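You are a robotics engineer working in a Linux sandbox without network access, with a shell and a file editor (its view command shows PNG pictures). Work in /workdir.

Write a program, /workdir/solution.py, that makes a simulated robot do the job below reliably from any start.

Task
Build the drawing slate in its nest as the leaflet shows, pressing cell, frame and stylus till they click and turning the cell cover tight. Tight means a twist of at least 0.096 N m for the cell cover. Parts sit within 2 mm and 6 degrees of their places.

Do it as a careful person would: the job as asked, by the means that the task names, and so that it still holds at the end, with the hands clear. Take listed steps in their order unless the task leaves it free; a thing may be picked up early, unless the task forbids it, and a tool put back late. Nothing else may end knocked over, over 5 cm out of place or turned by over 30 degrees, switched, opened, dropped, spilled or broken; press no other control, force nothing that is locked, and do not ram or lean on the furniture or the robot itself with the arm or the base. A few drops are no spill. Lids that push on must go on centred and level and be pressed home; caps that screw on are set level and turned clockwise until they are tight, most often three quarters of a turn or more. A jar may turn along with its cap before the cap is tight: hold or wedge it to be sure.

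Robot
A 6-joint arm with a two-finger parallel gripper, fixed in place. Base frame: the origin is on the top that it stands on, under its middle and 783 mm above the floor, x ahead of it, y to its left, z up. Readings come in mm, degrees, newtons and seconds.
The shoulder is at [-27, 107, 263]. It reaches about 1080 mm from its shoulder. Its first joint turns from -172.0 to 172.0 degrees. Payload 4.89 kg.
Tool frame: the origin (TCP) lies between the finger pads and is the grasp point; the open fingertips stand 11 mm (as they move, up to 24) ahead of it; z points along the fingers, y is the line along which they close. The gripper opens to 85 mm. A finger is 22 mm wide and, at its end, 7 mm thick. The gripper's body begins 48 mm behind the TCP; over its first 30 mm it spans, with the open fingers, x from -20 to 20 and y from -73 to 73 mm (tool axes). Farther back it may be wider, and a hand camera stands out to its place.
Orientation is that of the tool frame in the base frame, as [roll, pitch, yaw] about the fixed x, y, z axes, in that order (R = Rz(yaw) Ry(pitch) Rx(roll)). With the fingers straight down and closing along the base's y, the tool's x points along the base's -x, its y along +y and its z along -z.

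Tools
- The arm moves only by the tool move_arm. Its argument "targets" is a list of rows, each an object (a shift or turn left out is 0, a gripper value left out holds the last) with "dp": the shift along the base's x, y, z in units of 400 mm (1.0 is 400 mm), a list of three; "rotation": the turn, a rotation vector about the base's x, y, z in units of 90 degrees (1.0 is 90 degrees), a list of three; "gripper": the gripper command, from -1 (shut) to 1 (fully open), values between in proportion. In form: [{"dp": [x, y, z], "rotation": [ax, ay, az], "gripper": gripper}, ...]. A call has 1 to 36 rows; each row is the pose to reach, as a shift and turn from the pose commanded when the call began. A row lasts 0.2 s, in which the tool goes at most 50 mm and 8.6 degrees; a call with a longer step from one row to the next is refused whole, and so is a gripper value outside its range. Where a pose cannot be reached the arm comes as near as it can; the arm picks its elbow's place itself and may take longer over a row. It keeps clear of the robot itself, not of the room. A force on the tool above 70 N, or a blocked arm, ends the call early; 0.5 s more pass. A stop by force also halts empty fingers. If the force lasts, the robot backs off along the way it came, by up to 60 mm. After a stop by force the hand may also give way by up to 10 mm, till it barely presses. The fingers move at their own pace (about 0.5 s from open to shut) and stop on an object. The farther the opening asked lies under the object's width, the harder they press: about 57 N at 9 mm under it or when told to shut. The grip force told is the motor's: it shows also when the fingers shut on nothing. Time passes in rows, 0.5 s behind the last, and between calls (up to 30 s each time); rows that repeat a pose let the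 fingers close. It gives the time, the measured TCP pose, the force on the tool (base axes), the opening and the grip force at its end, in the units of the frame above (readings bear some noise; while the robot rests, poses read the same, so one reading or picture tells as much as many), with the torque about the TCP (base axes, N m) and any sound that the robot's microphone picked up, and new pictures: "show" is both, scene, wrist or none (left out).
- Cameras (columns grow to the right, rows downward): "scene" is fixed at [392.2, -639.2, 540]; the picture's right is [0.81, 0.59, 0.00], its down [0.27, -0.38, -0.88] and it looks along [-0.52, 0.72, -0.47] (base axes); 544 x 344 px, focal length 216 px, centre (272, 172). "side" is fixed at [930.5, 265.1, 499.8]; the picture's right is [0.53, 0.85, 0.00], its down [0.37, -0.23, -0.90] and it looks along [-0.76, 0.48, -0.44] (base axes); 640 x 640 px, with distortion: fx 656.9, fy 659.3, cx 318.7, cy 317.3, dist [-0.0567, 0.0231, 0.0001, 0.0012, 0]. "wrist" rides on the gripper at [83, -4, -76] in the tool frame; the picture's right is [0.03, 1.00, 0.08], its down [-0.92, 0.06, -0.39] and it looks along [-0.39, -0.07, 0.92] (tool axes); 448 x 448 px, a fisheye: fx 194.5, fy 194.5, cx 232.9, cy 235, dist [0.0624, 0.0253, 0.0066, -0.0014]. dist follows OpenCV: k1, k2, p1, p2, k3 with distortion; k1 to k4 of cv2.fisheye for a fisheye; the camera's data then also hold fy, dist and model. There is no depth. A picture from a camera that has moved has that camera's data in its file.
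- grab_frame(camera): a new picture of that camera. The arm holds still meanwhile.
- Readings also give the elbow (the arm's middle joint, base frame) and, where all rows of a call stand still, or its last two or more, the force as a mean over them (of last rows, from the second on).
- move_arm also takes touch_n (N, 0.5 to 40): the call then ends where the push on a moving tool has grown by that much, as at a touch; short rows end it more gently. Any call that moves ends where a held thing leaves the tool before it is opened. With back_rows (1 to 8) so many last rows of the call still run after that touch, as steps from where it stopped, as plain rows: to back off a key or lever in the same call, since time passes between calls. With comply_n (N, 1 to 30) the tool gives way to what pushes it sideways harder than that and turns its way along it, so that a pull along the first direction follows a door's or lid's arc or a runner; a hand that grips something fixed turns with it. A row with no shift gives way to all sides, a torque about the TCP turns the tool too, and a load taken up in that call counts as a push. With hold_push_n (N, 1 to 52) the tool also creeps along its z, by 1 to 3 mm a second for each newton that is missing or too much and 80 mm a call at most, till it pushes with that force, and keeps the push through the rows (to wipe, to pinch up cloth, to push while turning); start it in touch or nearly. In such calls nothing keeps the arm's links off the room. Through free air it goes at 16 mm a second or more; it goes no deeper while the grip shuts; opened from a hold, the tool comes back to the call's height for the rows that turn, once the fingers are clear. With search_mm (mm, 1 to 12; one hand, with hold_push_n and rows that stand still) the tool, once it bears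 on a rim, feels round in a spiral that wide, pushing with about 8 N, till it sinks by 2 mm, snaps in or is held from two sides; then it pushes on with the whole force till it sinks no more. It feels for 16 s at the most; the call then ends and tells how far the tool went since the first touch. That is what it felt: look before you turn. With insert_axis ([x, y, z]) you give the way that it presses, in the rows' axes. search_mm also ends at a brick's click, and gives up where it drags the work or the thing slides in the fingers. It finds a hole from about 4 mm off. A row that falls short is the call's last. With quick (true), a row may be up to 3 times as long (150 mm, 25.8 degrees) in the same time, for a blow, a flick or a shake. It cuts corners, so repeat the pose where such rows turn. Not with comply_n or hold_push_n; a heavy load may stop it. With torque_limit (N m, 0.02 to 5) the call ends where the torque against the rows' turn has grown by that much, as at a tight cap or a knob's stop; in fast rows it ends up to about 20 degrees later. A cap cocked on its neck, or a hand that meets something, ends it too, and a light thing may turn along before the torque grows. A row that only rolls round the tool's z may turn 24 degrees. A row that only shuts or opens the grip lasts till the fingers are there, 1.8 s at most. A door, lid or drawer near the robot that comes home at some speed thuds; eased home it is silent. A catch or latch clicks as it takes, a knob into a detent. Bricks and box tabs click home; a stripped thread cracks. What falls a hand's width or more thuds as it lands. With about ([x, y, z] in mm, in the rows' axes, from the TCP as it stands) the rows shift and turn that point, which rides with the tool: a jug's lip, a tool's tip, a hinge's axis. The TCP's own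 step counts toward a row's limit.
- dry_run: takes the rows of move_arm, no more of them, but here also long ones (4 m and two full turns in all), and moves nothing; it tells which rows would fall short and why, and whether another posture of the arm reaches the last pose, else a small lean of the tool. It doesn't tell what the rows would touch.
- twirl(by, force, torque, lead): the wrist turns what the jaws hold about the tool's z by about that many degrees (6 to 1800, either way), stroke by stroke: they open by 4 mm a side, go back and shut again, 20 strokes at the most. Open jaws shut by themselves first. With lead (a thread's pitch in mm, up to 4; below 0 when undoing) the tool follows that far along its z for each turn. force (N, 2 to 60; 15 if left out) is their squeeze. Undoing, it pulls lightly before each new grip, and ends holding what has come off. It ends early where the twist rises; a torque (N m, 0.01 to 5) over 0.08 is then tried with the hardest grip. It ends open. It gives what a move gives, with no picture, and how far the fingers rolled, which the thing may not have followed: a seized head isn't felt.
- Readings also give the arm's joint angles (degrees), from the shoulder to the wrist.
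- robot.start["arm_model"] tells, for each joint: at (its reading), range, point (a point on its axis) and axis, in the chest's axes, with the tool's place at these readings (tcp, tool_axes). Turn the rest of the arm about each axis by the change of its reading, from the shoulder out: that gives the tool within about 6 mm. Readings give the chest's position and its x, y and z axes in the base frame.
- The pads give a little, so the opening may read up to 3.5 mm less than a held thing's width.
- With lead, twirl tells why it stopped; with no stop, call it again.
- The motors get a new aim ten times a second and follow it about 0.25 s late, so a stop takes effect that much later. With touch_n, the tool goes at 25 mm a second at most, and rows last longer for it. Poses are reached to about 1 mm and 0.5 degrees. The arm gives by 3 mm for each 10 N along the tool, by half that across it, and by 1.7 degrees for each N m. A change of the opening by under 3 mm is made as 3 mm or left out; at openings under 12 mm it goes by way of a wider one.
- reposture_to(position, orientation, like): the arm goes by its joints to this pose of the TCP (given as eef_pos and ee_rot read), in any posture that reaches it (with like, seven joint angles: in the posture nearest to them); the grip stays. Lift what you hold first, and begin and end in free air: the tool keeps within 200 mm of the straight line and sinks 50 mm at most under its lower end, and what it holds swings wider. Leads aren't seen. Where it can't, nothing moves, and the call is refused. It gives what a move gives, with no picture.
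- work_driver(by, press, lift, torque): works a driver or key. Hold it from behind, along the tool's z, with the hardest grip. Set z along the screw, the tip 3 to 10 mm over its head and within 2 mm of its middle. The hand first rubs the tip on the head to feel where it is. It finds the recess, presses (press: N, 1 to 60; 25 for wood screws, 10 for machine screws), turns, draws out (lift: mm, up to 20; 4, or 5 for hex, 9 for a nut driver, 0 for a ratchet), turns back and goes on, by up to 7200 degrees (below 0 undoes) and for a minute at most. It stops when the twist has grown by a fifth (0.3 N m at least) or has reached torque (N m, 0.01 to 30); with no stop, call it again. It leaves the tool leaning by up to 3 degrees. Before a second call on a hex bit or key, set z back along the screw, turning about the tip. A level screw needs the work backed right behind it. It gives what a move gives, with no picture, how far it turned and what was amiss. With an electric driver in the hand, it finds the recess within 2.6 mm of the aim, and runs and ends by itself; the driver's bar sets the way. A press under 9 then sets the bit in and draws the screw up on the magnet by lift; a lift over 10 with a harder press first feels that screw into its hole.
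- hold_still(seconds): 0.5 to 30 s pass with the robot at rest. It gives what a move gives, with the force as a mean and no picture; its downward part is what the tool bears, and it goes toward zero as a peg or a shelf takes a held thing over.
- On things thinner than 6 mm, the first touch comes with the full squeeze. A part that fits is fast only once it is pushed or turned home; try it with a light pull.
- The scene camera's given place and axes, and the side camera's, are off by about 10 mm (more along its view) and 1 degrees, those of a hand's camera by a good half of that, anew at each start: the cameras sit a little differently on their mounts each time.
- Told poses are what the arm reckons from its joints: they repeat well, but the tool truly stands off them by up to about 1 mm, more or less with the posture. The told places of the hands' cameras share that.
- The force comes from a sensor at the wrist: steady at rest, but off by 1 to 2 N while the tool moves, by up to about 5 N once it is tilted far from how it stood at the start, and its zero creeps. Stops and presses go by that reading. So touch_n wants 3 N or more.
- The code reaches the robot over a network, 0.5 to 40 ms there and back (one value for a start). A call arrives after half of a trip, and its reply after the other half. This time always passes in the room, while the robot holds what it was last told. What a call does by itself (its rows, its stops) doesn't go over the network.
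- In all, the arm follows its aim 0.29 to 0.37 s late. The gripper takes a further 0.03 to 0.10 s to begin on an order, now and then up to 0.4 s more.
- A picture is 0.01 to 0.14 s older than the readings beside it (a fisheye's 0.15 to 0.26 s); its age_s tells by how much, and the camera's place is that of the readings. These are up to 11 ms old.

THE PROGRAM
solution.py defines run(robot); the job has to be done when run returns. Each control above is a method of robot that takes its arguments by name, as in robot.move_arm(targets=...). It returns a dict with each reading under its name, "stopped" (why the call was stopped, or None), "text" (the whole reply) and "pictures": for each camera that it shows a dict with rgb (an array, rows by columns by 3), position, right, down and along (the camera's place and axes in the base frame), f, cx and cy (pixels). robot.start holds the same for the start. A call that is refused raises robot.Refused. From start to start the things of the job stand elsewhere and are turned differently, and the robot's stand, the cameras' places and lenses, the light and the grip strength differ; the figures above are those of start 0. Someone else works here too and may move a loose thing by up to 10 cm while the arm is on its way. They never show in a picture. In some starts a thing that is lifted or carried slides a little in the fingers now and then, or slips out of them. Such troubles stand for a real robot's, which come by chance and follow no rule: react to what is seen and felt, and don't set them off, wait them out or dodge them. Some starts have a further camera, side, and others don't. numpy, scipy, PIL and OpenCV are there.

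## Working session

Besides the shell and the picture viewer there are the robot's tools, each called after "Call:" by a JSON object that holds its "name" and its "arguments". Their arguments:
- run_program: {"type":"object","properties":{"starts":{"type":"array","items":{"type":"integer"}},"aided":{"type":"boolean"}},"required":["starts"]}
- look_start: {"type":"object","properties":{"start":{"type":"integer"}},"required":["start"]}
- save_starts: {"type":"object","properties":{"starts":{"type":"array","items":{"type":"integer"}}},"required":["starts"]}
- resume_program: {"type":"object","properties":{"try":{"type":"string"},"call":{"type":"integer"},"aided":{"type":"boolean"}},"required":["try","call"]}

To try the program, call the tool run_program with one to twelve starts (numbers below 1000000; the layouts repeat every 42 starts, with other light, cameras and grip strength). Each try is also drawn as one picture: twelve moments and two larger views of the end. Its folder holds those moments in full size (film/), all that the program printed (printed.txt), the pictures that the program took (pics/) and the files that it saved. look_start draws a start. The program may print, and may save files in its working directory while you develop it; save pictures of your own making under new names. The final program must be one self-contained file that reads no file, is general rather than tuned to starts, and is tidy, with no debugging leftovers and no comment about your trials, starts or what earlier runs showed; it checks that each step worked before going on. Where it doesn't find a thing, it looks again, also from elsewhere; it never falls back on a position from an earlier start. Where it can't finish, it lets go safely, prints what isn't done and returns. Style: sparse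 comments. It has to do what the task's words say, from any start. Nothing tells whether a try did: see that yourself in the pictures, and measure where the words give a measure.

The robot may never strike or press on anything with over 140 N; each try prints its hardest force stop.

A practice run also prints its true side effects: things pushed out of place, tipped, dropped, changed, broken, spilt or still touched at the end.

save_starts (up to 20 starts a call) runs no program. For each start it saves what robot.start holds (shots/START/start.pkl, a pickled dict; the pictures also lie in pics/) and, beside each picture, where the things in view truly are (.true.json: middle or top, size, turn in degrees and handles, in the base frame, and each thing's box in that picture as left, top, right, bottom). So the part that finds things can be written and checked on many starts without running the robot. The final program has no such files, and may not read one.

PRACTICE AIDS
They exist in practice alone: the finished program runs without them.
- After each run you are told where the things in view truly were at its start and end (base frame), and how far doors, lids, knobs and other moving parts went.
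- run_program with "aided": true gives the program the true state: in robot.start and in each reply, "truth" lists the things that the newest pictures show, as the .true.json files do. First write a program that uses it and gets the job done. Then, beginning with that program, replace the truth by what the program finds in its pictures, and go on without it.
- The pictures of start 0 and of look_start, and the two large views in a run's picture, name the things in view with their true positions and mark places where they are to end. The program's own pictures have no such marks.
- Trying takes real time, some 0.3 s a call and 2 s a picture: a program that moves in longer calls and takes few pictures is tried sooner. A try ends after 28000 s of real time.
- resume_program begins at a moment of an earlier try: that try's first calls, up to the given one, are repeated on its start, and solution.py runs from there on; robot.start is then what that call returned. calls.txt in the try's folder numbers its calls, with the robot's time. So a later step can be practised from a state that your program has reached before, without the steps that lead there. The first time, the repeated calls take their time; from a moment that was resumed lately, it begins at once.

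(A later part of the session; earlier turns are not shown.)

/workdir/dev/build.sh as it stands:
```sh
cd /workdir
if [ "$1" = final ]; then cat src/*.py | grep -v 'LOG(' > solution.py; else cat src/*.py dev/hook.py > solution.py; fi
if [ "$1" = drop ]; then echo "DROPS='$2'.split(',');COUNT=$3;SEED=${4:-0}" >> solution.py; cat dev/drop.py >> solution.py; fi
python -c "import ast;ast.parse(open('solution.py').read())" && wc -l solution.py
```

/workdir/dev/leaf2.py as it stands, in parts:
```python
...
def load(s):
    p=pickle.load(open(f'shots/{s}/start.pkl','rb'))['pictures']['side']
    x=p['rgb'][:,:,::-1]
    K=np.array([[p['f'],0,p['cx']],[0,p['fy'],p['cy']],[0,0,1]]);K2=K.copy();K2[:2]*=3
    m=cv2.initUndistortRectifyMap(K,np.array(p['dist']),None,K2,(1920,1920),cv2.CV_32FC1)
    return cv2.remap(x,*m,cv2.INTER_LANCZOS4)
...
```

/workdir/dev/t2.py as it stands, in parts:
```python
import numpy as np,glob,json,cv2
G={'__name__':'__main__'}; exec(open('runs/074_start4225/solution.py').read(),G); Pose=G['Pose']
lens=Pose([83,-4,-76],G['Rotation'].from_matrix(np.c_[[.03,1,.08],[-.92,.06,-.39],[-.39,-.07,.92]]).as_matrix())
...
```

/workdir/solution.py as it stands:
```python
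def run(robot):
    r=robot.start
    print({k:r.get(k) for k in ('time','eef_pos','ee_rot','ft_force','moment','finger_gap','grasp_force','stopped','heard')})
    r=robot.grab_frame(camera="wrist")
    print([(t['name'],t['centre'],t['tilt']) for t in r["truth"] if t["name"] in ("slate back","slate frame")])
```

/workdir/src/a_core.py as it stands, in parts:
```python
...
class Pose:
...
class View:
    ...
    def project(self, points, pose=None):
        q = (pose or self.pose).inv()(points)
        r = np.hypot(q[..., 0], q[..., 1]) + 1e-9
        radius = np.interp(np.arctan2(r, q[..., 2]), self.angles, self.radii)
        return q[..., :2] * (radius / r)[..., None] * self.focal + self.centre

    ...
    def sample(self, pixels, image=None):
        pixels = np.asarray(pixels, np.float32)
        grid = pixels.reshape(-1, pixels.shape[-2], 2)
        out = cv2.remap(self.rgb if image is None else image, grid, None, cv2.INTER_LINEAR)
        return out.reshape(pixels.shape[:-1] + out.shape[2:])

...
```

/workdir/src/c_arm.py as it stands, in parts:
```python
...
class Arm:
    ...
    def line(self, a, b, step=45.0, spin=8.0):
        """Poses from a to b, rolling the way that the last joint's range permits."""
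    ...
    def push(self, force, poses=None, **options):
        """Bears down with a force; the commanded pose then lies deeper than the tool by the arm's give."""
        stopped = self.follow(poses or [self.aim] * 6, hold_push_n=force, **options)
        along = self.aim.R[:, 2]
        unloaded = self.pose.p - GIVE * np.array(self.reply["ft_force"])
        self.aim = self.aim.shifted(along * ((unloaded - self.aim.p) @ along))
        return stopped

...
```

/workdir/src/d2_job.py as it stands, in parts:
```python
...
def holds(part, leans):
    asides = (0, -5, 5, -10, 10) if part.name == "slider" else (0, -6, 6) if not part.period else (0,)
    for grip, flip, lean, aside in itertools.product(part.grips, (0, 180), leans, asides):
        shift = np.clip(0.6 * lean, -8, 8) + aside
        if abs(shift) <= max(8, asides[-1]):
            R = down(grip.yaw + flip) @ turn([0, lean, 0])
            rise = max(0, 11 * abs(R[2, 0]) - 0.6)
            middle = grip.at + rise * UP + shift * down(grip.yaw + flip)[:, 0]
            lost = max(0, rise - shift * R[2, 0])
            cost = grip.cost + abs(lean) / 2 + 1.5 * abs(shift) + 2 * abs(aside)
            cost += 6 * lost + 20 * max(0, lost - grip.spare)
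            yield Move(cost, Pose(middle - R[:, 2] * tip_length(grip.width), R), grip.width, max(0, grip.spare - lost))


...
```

Call:
{"name": "resume_program", "arguments": {"try": "074_start4225", "call": 331, "aided": true}}

```text
start 4225: the program ran to its end; ended at 595 s after 1 calls; force stops 0; side effects: slate frame is still touched; picture: runs/076_start4225/film.png
truly, at the start (base frame, mm): round magnet middle [929.0, 275.0, 12.0], turned -129.0 degrees; round magnet middle [866.0, 204.0, 12.0], turned 27.0 degrees; slate circuit board middle [598.0, 90.0, 12.0], turned 33.0 degrees; erase key middle [817.0, 273.0, 3.0], turned -79.0 degrees; lock slider middle [702.0, -13.0, 5.0], turned -23.0 degrees; screen panel middle [524.0, 13.0, 12.0], turned -108.0 degrees; coin cell middle [789.0, 135.0, 11.0], turned -113.0 degrees; slate frame middle [428.0, 80.0, 14.0], turned 47.0 degrees; cell cover middle [733.0, 151.0, 3.0], turned 109.0 degrees; stylus middle [668.0, -5.0, 1.0], turned 37.0 degrees; toy handle number two middle [383.0, 348.0, 3.0], turned -132.0 degrees; battery middle [392.0, 340.0, 7.0], turned -132.0 degrees; front shell middle [568.0, 567.0, 7.0], turned 37.0 degrees; front shell middle [355.0, 314.0, 7.0], turned 46.0 degrees; battery middle [608.0, 588.0, 7.0], turned -141.0 degrees; toy handle number three middle [601.0, 597.0, 3.0], turned -141.0 degrees
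truly, at the end (base frame, mm): slate circuit board middle [745.0, 300.0, 14.0], turned 44.0 degrees; erase key middle [757.0, 288.0, 19.0], turned -95.0 degrees; screen panel middle [697.0, 254.0, 16.0], turned -136.0 degrees; coin cell middle [735.0, 310.0, 15.0], turned -91.0 degrees; slate frame middle [709.0, 266.0, 20.0], turned 44.0 degrees; cell cover middle [733.0, 151.0, 3.0], turned 109.0 degrees; stylus middle [668.0, -5.0, 1.0], turned 37.0 degrees; slate back middle [709.0, 266.0, 11.0], turned 44.0 degrees; small parts board middle [881.0, 220.0, 3.0], turned 44.0 degrees; slate parts board middle [534.0, 64.0, 5.0], turned 47.0 degrees; battery middle [392.0, 340.0, 7.0], turned -132.0 degrees; slate leaflet middle [930.0, 502.0, 124.0], turned 41.0 degrees; toy handle number two middle [383.0, 348.0, 3.0], turned -132.0 degrees; front shell middle [568.0, 567.0, 7.0], turned 37.0 degrees; battery middle [608.0, 588.0, 7.0], turned -141.0 degrees; toy handle number three middle [601.0, 597.0, 3.0], turned -141.0 degrees
{'time': 595.1, 'eef_pos': [708.4, 260.7, 37.1], 'ee_rot': [-178.8, 0.2, -136.4], 'ft_force': [0.7, -2.3, -1.3], 'moment': [-0.08, -0.15, -0.01], 'finger_gap': 59.6, 'grasp_force': 0.2, 'stopped': 'stopped in row 5: the held thing left the tool; the commanded pose is now the measured one', 'heard': None}
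[('slate frame', [709.0, 266.0, 20.0], 1), ('slate back', [709.0, 266.0, 11.0], 1)]
```

```bash
cd /workdir && sh dev/build.sh; cat > dev/t.py <<'E'
import glob,pickle,numpy as np,cv2
G={'__name__':'__main__','LOG':print}; exec(''.join(open(f).read() for f in sorted(glob.glob('src/*.py'))),G); Pose=G['Pose']
rows=[];ims=[]
for f in sorted(glob.glob('runs/06[459]*/log.pkl')+glob.glob('runs/04[789]*/log.pkl')):
    d=pickle.load(open(f,'rb')); p,R,k=d['L'][0]['S']; S=Pose(p,R)
    C=[c for c in d['C'] if 'hold_push_n' in c['opt'] and 55<c['finger_gap']<70 and abs(S.inv()(c['eef_pos'])[0]+6)<5]
    if not C: continue
    F=np.array([R.T@c['ft_force'] for c in C]); i=F[:,2].argmax(); c=C[i]; q=S.inv()(c['eef_pos'])
    rows.append((k,'k%.2f F%d fx%d fy%d x%.1f dz%.1f%s'%(k,F[i,2],F[i,0],F[i,1],q[0],min(S.inv()(c['eef_pos'])[2]-G['tip_length'](c['finger_gap'])-16.2*k for c in C),' L'*any('left' in str(c['stopped']) for c in C))))
    if len(ims)<2 and '069' in f:
        s=[s for s in d['S'] if s['name']=='frame' and s['tag']=='inspect'][-1]; l=d['L'][s['views'][0]]
        v=G['View'](l['pic'],Pose(l['p'],l['R']),l['gap'],Pose(*l['mount']),l['balance']); X,Y=np.meshgrid(np.arange(-60,30,.125),np.arange(48,24,-.125))
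        im=np.uint8(np.clip(v.sample(v.project(Pose(s['p'],s['R'])(np.stack([X,Y,X*0+6.7],-1).reshape(-1,3)*k)).reshape(*X.shape,2)),0,255))[...,::-1].copy()
        for x in range(-60,30,10): cv2.line(im,((x+60)*8,0),((x+60)*8,20),(0,0,255)); cv2.putText(im,str(x),((x+60)*8+2,14),0,.4,(0,0,255))
        ims.append(im)
print('; '.join(r for _,r in sorted(rows))); cv2.imwrite('v/a.png',np.vstack(ims))
E
python dev/t.py
```

```text
1767 solution.py
k0.92 F41 fx-10 fy2 x-4.9 dz-1.4 L; k0.92 F15 fx-2 fy0 x-4.2 dz0.4 L; k0.92 F31 fx-6 fy2 x-3.4 dz-1.3 L; k0.92 F41 fx-14 fy0 x-5.4 dz-0.9; k0.93 F29 fx-5 fy0 x-4.4 dz-1.1 L; k0.93 F42 fx-14 fy0 x-4.2 dz-1.3 L; k0.93 F33 fx-11 fy2 x-5.2 dz-0.9; k0.93 F26 fx-10 fy0 x-5.3 dz-0.4; k0.93 F41 fx-13 fy1 x-4.9 dz-1.5 L; k0.94 F35 fx-8 fy0 x-4.2 dz-1.4 L; k0.94 F28 fx-7 fy0 x-4.8 dz0.3 L; k0.94 F33 fx-10 fy1 x-4.1 dz-1.1 L; k0.94 F19 fx-7 fy0 x-5.5 dz-0.2; k0.94 F17 fx-2 fy1 x-4.4 dz-0.2; k0.94 F33 fx-6 fy1 x-4.3 dz-1.4 L; k0.94 F27 fx-4 fy0 x-4.5 dz0.2 L; k0.94 F42 fx-14 fy0 x-4.2 dz-1.3 L; k0.94 F28 fx-6 fy0 x-4.7 dz0.4 L; k0.94 F26 fx-6 fy0 x-4.8 dz-0.3; k0.95 F35 fx-9 fy0 x-3.9 dz0.2 L; k0.95 F16 fx-3 fy1 x-4.9 dz-0.6; k0.95 F43 fx-10 fy0 x-4.1 dz-1.2 L; k0.96 F14 fx0 fy0 x-5.6 dz0.3; k0.96 F19 fx-5 fy-1 x-5.0 dz-0.4; k0.96 F28 fx-6 fy0 x-4.4 dz-0.9 L; k0.96 F26 fx-6 fy0 x-5.1 dz-0.4; k0.96 F27 fx-7 fy-1 x-4.2 dz-1.3 L; k0.96 F33 fx-5 fy2 x-4.2 dz-0.6 L; k0.97 F29 fx-5 fy0 x-3.9 dz-1.0 L; k0.98 F29 fx-5 fy0 x-4.6 dz-1.0; k0.98 F26 fx-8 fy0 x-5.8 dz-0.4; k0.98 F34 fx-7 fy0 x-4.6 dz-1.4 L; k0.98 F27 fx-5 fy1 x-5.7 dz-0.9 L; k0.98 F34 fx-9 fy1 x-5.6 dz-0.1; k0.99 F34 fx-7 fy4 x-5.4 dz-0.3; k0.99 F31 fx-8 fy0 x-4.7 dz-1.0 L; k0.99 F32 fx-8 fy0 x-5.6 dz-0.5; k0.99 F33 fx-6 fy1 x-4.8 dz-1.5; k1.00 F29 fx-4 fy2 x-5.4 dz-0.9; k1.01 F27 fx-9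 fy-1 x-5.8 dz-0.5 L; k1.01 F32 fx-6 fy0 x-4.4 dz-1.4 L; k1.01 F27 fx-6 fy0 x-5.2 dz0.6 L; k1.02 F27 fx-6 fy0 x-5.5 dz0.5 L; k1.02 F31 fx-5 fy1 x-3.9 dz-1.2 L; k1.03 F30 fx-7 fy1 x-4.8 dz-1.4 L; k1.03 F37 fx-11 fy2 x-5.6 dz-0.4 L; k1.03 F34 fx-10 fy0 x-4.6 dz-1.4; k1.04 F20 fx-5 fy0 x-5.4 dz-0.0; k1.04 F25 fx-7 fy0 x-6.1 dz-0.5; k1.04 F36 fx-8 fy3 x-5.4 dz-0.5 L; k1.05 F27 fx-7 fy0 x-5.3 dz-0.5; k1.05 F28 fx-9 fy0 x-5.4 dz-0.3; k1.05 F32 fx-11 fy2 x-5.3 dz-0.9 L; k1.05 F28 fx-8 fy0 x-4.6 dz0.3 L; k1.05 F26 fx-5 fy0 x-4.8 dz0.4 L; k1.05 F35 fx-10 fy0 x-5.1 dz-0.9 L; k1.05 F26 fx-7 fy0 x-4.9 dz0.2 L; k1.06 F26 fx-8 fy2 x-5.6 dz0.3; k1.06 F27 fx-3 fy0 x-5.9 dz-0.1 L; k1.06 F33 fx-7 fy3 x-5.6 dz-0.4; k1.08 F27 fx-5 fy0 x-5.2 dz0.2 L
```

View /workdir/v/a.png

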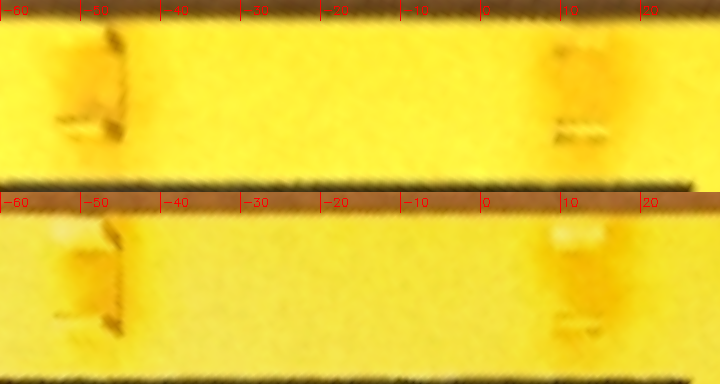

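```bash
cd /workdir && ls && wc -l src/*.py && cat src/d2_job.py
```

```text
bak
dev
pics
runs
shots
solution.py
src
start0
v
  228 src/a_core.py
  158 src/b1_fit.py
  203 src/b2_parts.py
  152 src/b3_spot.py
  181 src/c_arm.py
  259 src/d1_bench.py
  529 src/d2_job.py
 1710 total
# ---------------------------------------------------------------- choosing a grip

@dataclass
class Move:
    """A way to take a part to a goal; hold is the tool's pose in the part's frame."""
    cost: float
    hold: Pose
    width: float
    spare: float
    goal: Pose = None


def holds(part, leans):
    asides = (0, -5, 5, -10, 10) if part.name == "slider" else (0, -6, 6) if not part.period else (0,)
    for grip, flip, lean, aside in itertools.product(part.grips, (0, 180), leans, asides):
        shift = np.clip(0.6 * lean, -8, 8) + aside
        if abs(shift) <= max(8, asides[-1]):
            R = down(grip.yaw + flip) @ turn([0, lean, 0])
            rise = max(0, 11 * abs(R[2, 0]) - 0.6)
            middle = grip.at + rise * UP + shift * down(grip.yaw + flip)[:, 0]
            lost = max(0, rise - shift * R[2, 0])
            cost = grip.cost + abs(lean) / 2 + 1.5 * abs(shift) + 2 * abs(aside)
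            cost += 6 * lost + 20 * max(0, lost - grip.spare)
            yield Move(cost, Pose(middle - R[:, 2] * tip_length(grip.width), R), grip.width, max(0, grip.spare - lost))


@lru_cache
def finger_points(width, play):
    """The undersides of the fingers as they close on that width from so much farther out."""
    reach = np.arange(0.5, play + 17, 1.3)
    rise = np.interp(reach - play, (7, 7.1, 13, 17), (0, 3.5, 7, 25))
    return np.array([(x, side * (width / 2 + y), tip_length(width) - z)
                     for x in np.linspace(-11, 11, 15) for side in (-1, 1) for y, z in zip(reach, rise)])


def clutter(view, tool, width):
    """How uneven the picture is where the fingers would come down."""
    steps = []
    for side in (-1, 1):
        spots = corners(np.linspace(-12, 12, 13), side * (width / 2 + np.linspace(3, 13, 6)), [tip_length(width)])
        colours = view.sample(view.project(tool(spots))).reshape(13, 6, 3)
        steps += [norm(np.diff(colours, axis=axis), axis=-1).ravel() for axis in (0, 1)]
    return np.clip(np.concatenate(steps) / 30 - 0.5, 0, 1).mean()


# ---------------------------------------------------------------- the job

@dataclass
class Step:
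    name: str
    carrier: str   # the part that its seat is on
    seat: tuple
    depth: float   # the height from which it enters the seat
    slack: float   # how far above the seat it may be let go
    top: float     # the height at which the fingers feel it
    clicks: bool = False


STEPS = [Step("magnet", "back", (-40, 0, FLOOR), 3, 4, 5),
         Step("magnet", "back", (4, 0, FLOOR), 3, 4, 5),
         Step("board", "back", (53, 0, 7.1), 5.6, 2.7, 4.6),
         Step("cell", "board", (0, 15.5, 1.6), 3, 5.6, 3.2, True),
         Step("slider", "back", (16, -37.8, FLOOR), 8, 3.5, 17),
         Step("key", "board", (0, -18.2, 1.6), 4, 2.0, 12.6),
         Step("screen", "back", (-18, 0, 8.9), 5, 1.8, 4),
         Step("frame", "back", (0, 0, 9.5), 11, 3.6, 6.7, True),
         Step("cover", "frame", (53, 15.5, 4.6), 4, 6.5, 13.6),
         Step("stylus", "frame", (-18, 36, 7.7), 7, 4.0, 8, True)]
TIGHT = 1.5 * 0.096  # N m, with a margin for the sensor
COVER_GAP = 4.8  # let go above its thread, which would jolt the slate if it caught a held cover
POKES = [(0, 0), (1.2, 0), (-1.2, 0), (0, 1.1), (0, -1.1), (2.5, 0), (-2.5, 0)]


class Job:
    def __init__(self, robot):
        self.arm = Arm(robot)
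        self.bench, self.taken_from = None, None
        self.todo, self.done = list(STEPS), []

    def build(self):
        try:
            self.bench = Bench(self.arm)
        except Trouble:
            self.let_go()
            self.bench = Bench(self.arm)
        for _ in range(len(STEPS) + 6):
            self.bench.seated.append(self.install(self.todo[0]))
            self.done.append(self.todo.pop(0))
            if not self.todo or self.todo[0].name in ("screen", "frame"):
                self.review()
            if not self.todo:
                return
        raise Missing("parts keep leaving their seats")

    def seat(self, step):
        bench = self.bench
        carrier = next((seen.pose for seen in bench.seated if seen.part.name == step.carrier), bench.slate)
        return carrier @ Pose(np.multiply(step.seat, bench.scale))

    def review(self):
        """Takes up again the steps of loose-fitting parts that are no longer seen in their seats."""
        bench = self.bench
        view = bench.look_at(bench.slate([30, -20, 0]), 55)
        for step, seen in list(zip(self.done, bench.seated)):
            if step.name in ("magnet", "slider", "key", "screen") and seen.bareness(view) > 0.2:
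                LOG("TROUBLE", step.name, "gone from its seat", seen.bareness(view))
                print(f"Trying the {step.name} again: it is no longer seen in its seat.")
                self.done.remove(step)
                bench.seated.remove(seen)
                bench.leads[step.name].insert(0, seen)
                self.todo = sorted(self.todo + [step], key=STEPS.index)

    def install(self, step):
        """Gets a part home, whatever comes between; gives it as it then sits."""
        goal, trouble = self.seat(step), "it could not be held the right way"
        self.arm.sounds, self.failed = "", []
        self.regrips, self.doubts, self.drags, self.threaded, self.righted = 0, 0, 0, False, False
        for _ in range(14):
            try:
                if self.bring(step, goal):
                    self.doubts += 1
                    seen = self.finish(step, goal)
                    self.bench.leads[step.name].pop(0)
                    return replace(seen, pose=spun(seen.pose.yaw, [*seen.pose.p[:2], goal.p[2]]))
            except Trouble as error:
                LOG("TROUBLE", step.name, str(error)[:150])
                print(f"Trying the {step.name} again: {error}.")
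                trouble, self.righted = error, False
                self.bench.strayed.add(step.name)
                self.let_go()
        raise Missing(f"the {step.name} would not go in: {trouble}")

    def bring(self, step, goal):
        """Puts the part on its seat, or else makes one move toward that; tells which."""
        seen = self.lead = self.uncovered(step.name)
        if step.name in self.bench.strayed and not (self.caught(step) or self.righted) and seen.upturned:
            (self.lay_down if step.name == "key" else self.turn_over)(seen)
            return False
        if self.on_seat(step, seen, goal) and (self.doubts < 2 or self.caught(step) or step.name == "cover"):
            return True
        self.doubts = 0
        if seen.part.body:
            self.stand_up(seen)
            return False
        if seen.part.size[2] < 6 and sum(apart(tool.p, seen.pose.p) < 20 for tool in self.failed) >= 2 + self.drags:
            self.drags += 2
            self.drag(seen)
            return False

        def seating(seen):
            goals = [(0, goal @ spun(yaw)) for yaw in range(0, 360, seen.part.period or 15)]
            part = replace(seen.part, grips=[grip for grip in seen.part.grips if grip.seats])
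            most_lean = 6 if step.name in ("magnet", "cell") else 30
            return self.choose(replace(seen, part=part), goals, most_lean, max(0.0, step.slack - 1.2))
        move = seating(seen)
        if move.cost > 30:
            stops = [(extra + 10 + 25 * self.regrips + seating(Sighting(seen.part, pose)).cost, pose)
                     for extra, pose in self.stops(seen)]
            detour = self.choose(seen, stops)
            if detour.cost <= move.cost:
                self.regrips += 1
                self.shelve(seen, detour)
                return False
        self.pick(seen, move)
        self.insert(seen.part, move, step)
        return True

    def uncovered(self, name):
        """Finds a part, first moving away what lies on it, or a frame close beside it once a grip has failed."""
        bench = self.bench
        seen = bench.find(name)
        for other in bench.others(seen):
            room = 12 if self.failed and other.part.name == "frame" else -3
            if other.part.name in ("frame", "stylus") and other.distance(seen.outline, 2) < room + 7:
                other = bench.find(other.part.name)
                if other.distance(seen.outline, 2) < room:
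                    self.shelve(other, self.choose(other, self.clearings(other, (0, -20, 20))))
                    self.failed = []
                    return bench.find(name)
        return seen

    def rest(self, yaw, ahead=0.0):
        """A bare spot on the back's floor, or later on the screen, for changing the grip."""
        place = (-18, 0, 12.9) if any(step.name == "screen" for step in self.done) else (-18, 24, FLOOR)
        return self.bench.slate @ spun(yaw, np.multiply(place, self.bench.scale) + [0, ahead, 0])

    def stops(self, seen):
        """Where a part may be set down on its way, to be taken anew, each with its cost."""
        if seen.part.size[0] < 22:
            return [(0, self.rest(yaw)) for yaw in range(0, 360, 30)]
        if seen.part.name == "stylus":  # it cannot roll from the diagonals of the frame's window
            return [(0, self.rest(yaw) @ Pose([-2, 0, 0])) for yaw in (-151, -29, 29, 151)]
        turns = [(10, seen.pose @ spun(yaw)) for yaw in (-25, -15, 15, 25) if seen.part.period]
        return turns + [(cost + 30, pose) for cost, pose in self.clearings(seen, (-60, -35, 35, 60))[:12]]

    def clearings(self, seen, turns):
        """Places beside the nest to set a part down, the nearer and roomier the cheaper."""
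        bench, goals = self.bench, []
        for x, y, yaw in itertools.product(range(-420, -130, 12), range(-150, 90, 12), turns):
            there = Sighting(seen.part, spun(seen.pose.yaw + yaw, bench.slate([x, y, 8])))
            outline = there.outline
            room = min([other.distance(outline, 2) for other in bench.others(seen)]
                       + [there.distance(other.pose.p, 2) for other in bench.others(seen)]
                       + [-box_distance(bench.slate.inv()(outline)[:, :2] - [-300, -30], [200, 175]).max()])
            goals.append((norm(there.pose.p - seen.pose.p) / 10 + 3 * max(0, 20 - room), there.pose))
        return sorted(goals, key=lambda goal: goal[0])[:40]

    def choose(self, seen, goals, most_lean=42, drop=0.0):
        """The best grip that serves both where the part lies and so far above one of the goals."""
        arm, depths = self.arm, self.bench.relief(seen)

        def cost_at(tool, width, play, spare):
            cost = arm.strain(tool, width + 4 * play, (0, 35))
            if cost == np.inf or depths(tool(arm.underside))[1] > -3:
                return np.inf
            deep = depths(tool(finger_points(width, play)))
            cost += np.interp(deep, (0, spare, spare + 1, spare + 10), (0, 3 * spare, 40, 70)) @ (1, 0.25)
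            return cost if deep[0] < 16 else np.inf
        moves = list(holds(seen.part, range(-most_lean, most_lean + 1, 6)))
        for move in moves:
            tool = seen.pose @ move.hold
            move.cost += cost_at(tool, move.width, 4, move.spare)
            if move.cost < np.inf and seen.views:
                move.cost += 40 * clutter(seen.views[0], tool, move.width)
                alike = [q for q in self.failed if norm(q.p - tool.p) < 7 and abs(q.R[:, 1] @ tool.R[:, 1]) > 0.8]
                move.cost += 25 * len(alike)
        best = replace(moves[0], cost=np.inf)
        for move in sorted(moves, key=lambda move: move.cost):
            for extra, goal in goals:
                if move.cost + extra + 1 < best.cost:
                    cost = move.cost + extra + cost_at(goal.shifted(drop * UP) @ move.hold, move.width, 2.5, 0.6)
                    if cost < best.cost:
                        best = replace(move, cost=cost, goal=goal)
        return best

    def pick(self, seen, move):
        """Takes a part, and corrects the move's hold to how it truly sits in the fingers."""
        arm, part, pose = self.arm, seen.part, seen.pose
        if not move.goal:
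            raise Missing(f"the {part.name} is out of reach")
        LOG("choose", move.cost, move.width, move.hold.p, "lean", 180 - move.hold.tilt, "yaw", wrap((move.goal @ move.hold).yaw + 180 - self.bench.slate.yaw))
        lowest = move.hold(corners((-11, 11), [0], [tip_length(move.width)]))[:, 2].min()
        across = (pose @ move.hold).R[:, 1]
        above, up = part.size[2] - lowest + 5 + pose.tilt / 6, unit(UP - across * across[2])
        arm.travel((pose @ move.hold).shifted((above + 6) * up), self.bench.level, move.width + 16)
        views = seen.views + [arm.look()]
        pose, match = refine(views, part.shape, pose, (1, 1, pose.tilt > 1, 2))
        pose = levelled(part, pose)
        LOG("pre", pose.p - seen.pose.p, match, sight=Sighting(part, pose, views))
        if match[-1] < 0.2:
            raise Trouble(f"the {part.name} is no longer there")
        tool = pose @ move.hold
        arm.settle(tool.shifted(above * up), move.width + 8)
        self.failed.append(tool)
        fallen = part.name in self.bench.strayed or pose.p[2] < self.bench.slate.p[2] - 5
        if arm.sink(tool.shifted(-2.5 * (fallen and (lowest < 1.4 or part.size[2] < 6)) * up), up):
            LOG("touched", (arm.pose.p - tool.p) @ up)
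            if (arm.pose.p - tool.p) @ up > move.spare + 1.8:
                raise Trouble(f"something is in the way beside the {part.name}")
            arm.push(3)
            arm.push(3, gap=move.width - 4)
        else:
            arm.jaws(move.width - 4)
        off = tool.inv()(arm.pose.p) * [1, 0, 1]
        LOG("grip", off, arm.gap - move.width, arm.reply["grasp_force"], shot=1)
        if abs(arm.gap - move.width) > 2.5:
            raise Trouble(f"the {part.name} was not gripped")
        move.hold, self.taken_from = move.hold @ Pose(off), arm.pose
        body = corners((-0.5, 0, 0.5), (-0.5, 0, 0.5), [0.5]) * part.size
        arm.load = np.c_[move.hold.inv()(body), np.zeros(len(body))]
        self.lead = seen
        arm.through([arm.aim.shifted(12 * up)], step=5)
        self.failed.pop()

    def insert(self, part, move, step):
        """Lowers the held part into its seat, feeling about for it if need be, and lets go."""
        arm, tool = self.arm, move.goal @ move.hold
        above = step.depth + 6
        arm.travel(tool.shifted((above + 5) * UP), self.bench.level + (15 if part.name == "frame" else 0))
        LOG("carried", arm.gap - move.width, shot=1)

        def poke(x, y):
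            arm.settle(tool.shifted(tool.R @ [x, y, 0] * [1, 1, 0] + above * UP))
            slid = sag(arm.look(), part, arm.pose @ move.hold.inv())
            arm.feel(above - slid - COVER_GAP if part.name == "cover" else above + 3, 1.0)
            LOG("poke", x, y, tool.inv()(arm.pose.p), "slid", slid)
            return arm.pose.p[2] - tool.p[2] - slid
        heights = []
        for x, y in POKES:
            heights.append(poke(x, y))
            if heights[-1] < step.slack or min(heights) < min(max(heights), step.depth) - 1.3:
                break
        deepest = np.argmin(heights + 0.15 * np.arange(len(heights)))
        if heights[-1] > step.slack and deepest < len(heights) - 1:
            poke(*POKES[deepest])
        self.release(move)

    def release(self, move):
        arm = self.arm
        arm.jaws(move.width + 5)
        self.lead.pose, self.taken_from, arm.load = move.goal, None, arm.load[:0]
        arm.through([arm.aim.shifted(16 * UP)], step=5)

    def shelve(self, seen, move):
        """Sets a part down for the while."""
        self.pick(seen, move)
        self.arm.travel((move.goal @ move.hold).shifted(12 * UP), self.bench.level + 15)
        self.arm.feel(32, 1.5)
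        LOG("shelved", self.arm.pose.p - (move.goal @ move.hold).p, shot=1)
        self.release(move)

    def drag(self, seen):
        """Draws a flat part out of a tight corner, with the fingertips on its top."""
        arm, part, depths = self.arm, seen.part, self.bench.relief(seen)

        def hindrance(points, shift):
            return 9 * sum(max(0, depths(points + share * shift)[0]) for share in np.linspace(0, 1, 9))

        def cost(shift):
            there = seen.pose.shifted(shift)
            return self.choose(Sighting(part, there), [(0, there)], 6).cost + hindrance(seen.outline + 2 * UP, shift)
        shift = min((turn(way * UP) @ [length, 0, 0] for length in (10, 20, 30) for way in range(0, 360, 20)), key=cost)
        top = seen.pose(part.size[2] * UP) + (tip_length(0) - 0.5) * UP
        tools = [Pose(top + ahead * unit(shift), down(yaw)) for ahead in (3, 7) for yaw in range(0, 360, 15)]
        tool = min(tools, key=lambda q: hindrance(q(finger_points(0, 1)), shift) + arm.strain(q, 0, (0, 35)))
        LOG("drag", self.bench.slate.R.T @ shift, cost(shift))
        arm.travel(tool.shifted(8 * UP), self.bench.level, 0)
        if arm.feel(12) and arm.allows(tool.shifted(shift)):
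            arm.push(3)
            arm.push(3, arm.line(arm.aim, arm.aim.shifted(shift), 1.5), touch_n=10)
            seen.pose = seen.pose.shifted(shift)
        arm.shift(12 * UP)

    def stand_up(self, seen):
        """Lays a fallen key or slider on the bare spot with its top to the front, or tips it upright from there."""
        bench, part, pose = self.bench, seen.part, seen.pose
        resting = norm(pose.p - self.rest(0).p) < 6
        views = seen.views
        if resting:
            views = [bench.look_at(pose.p, 36, yaws=[yaw]) for yaw in range(-100, 101, 20)]
        votes = [chamfer_vote(view, part, refine([view], part.shape, pose, (1, 0, 0, 2))[0]) for view in views]
        LOG("votes", np.array(votes), sight=Sighting(part, pose, views))
        if sum(votes) < 0:
            pose = seen.pose = pose @ spun(180)
        body = pose @ part.body
        way = heading(body.R[:, 2])
        if not resting or abs(wrap(way - bench.slate.yaw + 90)) > 25:
            yaws = 0, -15, 15, -60, 60, -120, 120, 180
            goals = [(abs(yaw) / 2, self.rest(yaw - 90 + pose.yaw - way)) for yaw in yaws]
            return self.shelve(seen, self.choose(seen, goals))
        length, width = bench.parts[part.name].size[2], abs(np.cross(UP, part.body.R[:, 2])) @ part.size
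        self.tip(seen, way, pose.p + (min(12.3, 0.83 * length) - length / 2) * body.R[:, 2] + 0.3 * UP, width, body.p)
        self.righted = True

    def lay_down(self, seen):
        """Takes an upturned key to the bare spot and tips it on its side."""
        self.shelve(seen, self.choose(seen, self.stops(seen)))
        seen = self.bench.find("key")
        pose, (width, _, height), front = seen.pose, seen.part.size, -self.bench.slate.R[:, 1]
        if seen.part.body or norm(pose.p - self.rest(0).p) > 6:
            raise Trouble("the key did not stay where it was put")
        corner = [*pose.p[:2], self.rest(0).p[2] + 0.5] + (12.6 - width / 2) * front
        self.tip(seen, heading(front), corner, width, pose.p + (height * UP - width * front) / 2)

    def turn_over(self, seen):
        """Lays an upturned cell or cover aslant on a seated part, or tips it past its balance from there."""
        slate, R, cell = self.bench.slate, seen.pose.R, seen.part.name == "cell"
        prop = self.seat(STEPS[1])((0, 12, 5)) if cell else self.rest(0)(4.5 * UP)
        middle = seen.pose((1.6 if cell else 4.6) * UP)

        def skew(R):
            return np.hypot(*R[:2, 2]) - R[:, 2] @ slate.R[:, 1]
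        if apart(middle, prop) > (4 if cell else 10) or skew(R) > 0.15:
            turns = turn(np.outer(range(0, 360, 15), UP)) @ R
            return self.shelve(seen, self.choose(seen, [(150 * skew(R), Pose(prop, R)) for R in turns]))
        corner = [*middle[:2], max(self.rest(0).p[2] + 0.8, middle[2] - 6)] + slate.R[:, 1]
        foot = middle + slate.R @ [0, 14, 6]
        self.tip(seen, slate.yaw - 90, corner, seen.part.size[0], foot, 90 if seen.pose.tilt > 14 else 102)

    def tip(self, seen, way, corner, width, foot, angle=90):
        """Pinches a part with the fingers' corners, raises the side that points that way, and sets it on its foot."""
        R = down(way) @ turn([0, 55, 0])
        tool = Pose(corner + R @ [11, 0, -tip_length(width)], R)
        turned = Pose(self.rest(0, 6).p, down(self.bench.slate.yaw + 90) @ turn([0, 55 - angle, 0]) @ R.T) @ Pose(-foot)
        self.shelve(seen, Move(0, seen.pose.inv() @ tool, width, 1.5, turned @ seen.pose))

    def finish(self, step, goal):
        """Checks by eye that the part is on its seat, drives it home, and checks by touch that it is down."""
        seen = self.check(step, goal)
        if not seen:
            raise Trouble(f"the {step.name} is off its seat")
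        home = Pose([*seen.pose.p[:2], goal.p[2]], goal.R)
        if step.name == "cover":
            self.tighten(home.p, seen.pose.yaw)
        self.press(step, home)
        if step.name in ("board", "frame"):
            seen = self.check(step, goal) or seen
        return seen

    def caught(self, step):
        """Whether the part has clicked or threaded in, and so is not to be pulled off again."""
        return self.threaded or step.clicks and "snap" in self.arm.sounds

    def on_seat(self, step, seen, goal):
        """Whether a part lies on its seat, as far as the eye can tell."""
        off, period = goal.inv() @ seen.pose, seen.part.period
        LOG("CHECK", step.name, off.p, off.yaw, off.tilt) if norm(off.p) < 20 else 0
        if self.caught(step):
            return norm(off.p[:2]) < 5
        cocked = seen.part.body or off.tilt > (6 if step.name == "cover" else 15)
        askew = period and abs(wrap(off.yaw, period)) > 5.5
        return not (cocked or askew) and norm(off.p[:2]) < 2.6 and -3.5 < off.p[2] < step.depth + 1.5

    def check(self, step, goal):
        seen = self.bench.inspect(self.bench.parts[step.name].seated(), goal.p, goal)
        return seen if seen and self.on_seat(step, seen, goal) else None

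    def press(self, step, goal):
        arm, k = self.arm, self.bench.scale
        gap, x, y = np.multiply({"frame": (64, -6, 0), "board": (0, 0, -18.2)}.get(step.name, (0, 0, 0)), k)
        top = goal([x, y, step.top * k])
        over = top + (tip_length(gap) + 8) * UP
        tools = [Pose(over, down(goal.yaw + yaw)) for yaw in range(0, 360, 180 if gap else 5)]
        tool = min(tools, key=lambda q: (arm.strain(q, gap, (-8, 16)), -arm.clearance(q, gap)))
        arm.travel(tool, self.bench.level, gap)
        arm.feel(11)
        arm.push(3)
        LOG("press", step.name, arm.tip - top[2])
        if step.name == "magnet" and arm.tip > top[2] + 1.1:
            arm.push(9, search_mm=2.5)
        for force in (8, 14, 20, 27, 34, 42, 50) if step.clicks else ():
            if "snap" not in arm.sounds:
                arm.push(force, **({"search_mm": 2.5} if (step.name, force) == ("cell", 34) else {}))
                LOG("push", force, arm.tip - top[2], arm.sounds)
        for _ in range(1 + step.clicks):
            arm.push(3)
        height = arm.tip - top[2]
        LOG("HEIGHT", step.name, height, arm.sounds)
        arm.shift(12 * UP)
        if abs(height) > 1.2 or step.clicks and "snap" not in arm.sounds and height > 0.6:
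            self.doubts += not step.clicks
            raise Trouble(f"the {step.name} is not down on its seat")

    def arc(self, axis):
        """The poses of a clockwise stroke about the cover, leaning as far as the leaflet makes it needful."""
        arm, arcs = self.arm, []
        for lean in (0, -3, -6, -9, -12, -16, 5):
            R = down(arm.bearing(axis)) @ turn([0, lean, 0])
            hold = Pose((6.8 * self.bench.scale + 10 * abs(R[2, 0])) * UP - R[:, 2] * tip_length(15), R)
            poses = [spun(yaw, axis) @ hold for yaw in np.arange(150, -151, -1.5)]
            for allowed, run in itertools.groupby(poses, lambda q: arm.allows(q, 30, (0, 12))):
                run = list(run)
                spare = max(0, len(run) - 125) // 2
                arcs.append((allowed * min(len(run), 90) - abs(lean), run[spare:spare + 125]))
        return max(arcs, key=lambda arc: arc[0])[1]

    def tighten(self, axis, fin):
        """Turns the cover by the faces or the ends of its fin, stroke by stroke, till it is tight."""
        arm, arc = self.arm, self.arc(axis)
        for count in range(12):
            stroke = list(itertools.dropwhile(lambda q: abs(wrap(q.yaw - fin, 90)) > 0.8, arc))
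            if len(stroke) < 6:
                raise Missing("there is no room to turn the cover")
            width = self.bench.scale * (4.7 if abs(wrap(stroke[0].yaw - fin, 180)) < 45 else 25)
            arm.travel(stroke[0].shifted(12 * UP), -np.inf if count else self.bench.level, width + 9)
            arm.settle(arm.aim)
            if arm.feel(min(12, 10.5 + count / 2), 1.5) and arm.pose.p[2] > stroke[0].p[2] + 4:
                raise Trouble("the fingers did not get round the cover's fin")
            zero = arm.reply["moment"][2]
            arm.jaws(width - 7)
            LOG("stroke", len(stroke), 180 - stroke[0].tilt, width, arm.gap - width, arm.reply["ft_force"], arm.reply["moment"][2] * 10, zero * 10)
            tight = self.screw(stroke[1:], zero)
            LOG("turned", wrap(stroke[0].yaw - arm.pose.yaw), arm.tip - axis[2], arm.reply["moment"][2] * 10, arm.sounds)
            fin += arm.pose.yaw - stroke[0].yaw
            self.threaded = True
            arm.follow([arm.pose] * 2)
            arm.jaws(width + 9)
            arm.shift((stroke[0].p[2] + 12 - arm.aim.p[2]) * UP, 5)
            if tight:
                return
        raise Trouble("the cover's thread did not take")

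    def screw(self, stroke, zero):
        """Runs a stroke, briskly while the cover turns freely and else step by step; tells whether it came tight."""
        arm, twists = self.arm, []
        while stroke and sum(twists[-3:]) < 3 * TIGHT:
            if len(twists) >= 3 and max(twists[-2:]) < 0.06:
                arm.push(4, stroke[:1] * 2 + stroke[:-1:2] + stroke[-1:], torque_limit=0.1)
                reached = np.argmin([abs(wrap(q.yaw - arm.pose.yaw)) for q in stroke])
                stroke, twists = stroke[reached + 1:], []
                LOG("brisk", len(stroke), arm.reply["moment"][2] * 10)
            else:
                q = stroke.pop(0)
                arm.follow([Pose([*q.p[:2], arm.aim.p[2]], q.R)] * 3)
                twists.append(arm.reply["moment"][2] - zero)
                LOG("twist", twists[-1] * 10)
                if twists[-1] > 2 * TIGHT:
                    return True
        return sum(twists[-3:]) >= 3 * TIGHT

    def let_go(self):
        """Puts back what is held, opens the fingers and lifts them clear."""
        arm = self.arm
        if self.taken_from:
            if "left the tool" in arm.reply["text"] or arm.reply["grasp_force"] < 3:
                self.lead.pose = Pose([*arm.pose.p[:2], self.bench.slate.p[2]])
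            else:
                with suppress(Trouble):
                    arm.travel(self.taken_from.shifted(8 * UP), self.bench.level)
                arm.feel(arm.tip - self.bench.slate.p[2] + 10, 1.5)
        self.taken_from, arm.load = None, arm.load[:0]
        arm.jaws(arm.gap + 6)
        level = self.bench.level if self.bench else 90
        arm.shift(max(0.0, level - arm.pose.p[2]) * UP, 8)

    def withdraw(self):
        with suppress(Trouble):
            self.let_go()
            if self.bench:
                self.bench.look_at(self.bench.slate([-60, -20, 0]), 140)


def run(robot):
    job = Job(robot)
    try:
        job.build()
    except Exception as error:
        print(f"Stopped: {error}. Not done: {', '.join(step.name for step in job.todo) or 'the last check'}.")
    job.withdraw()
```

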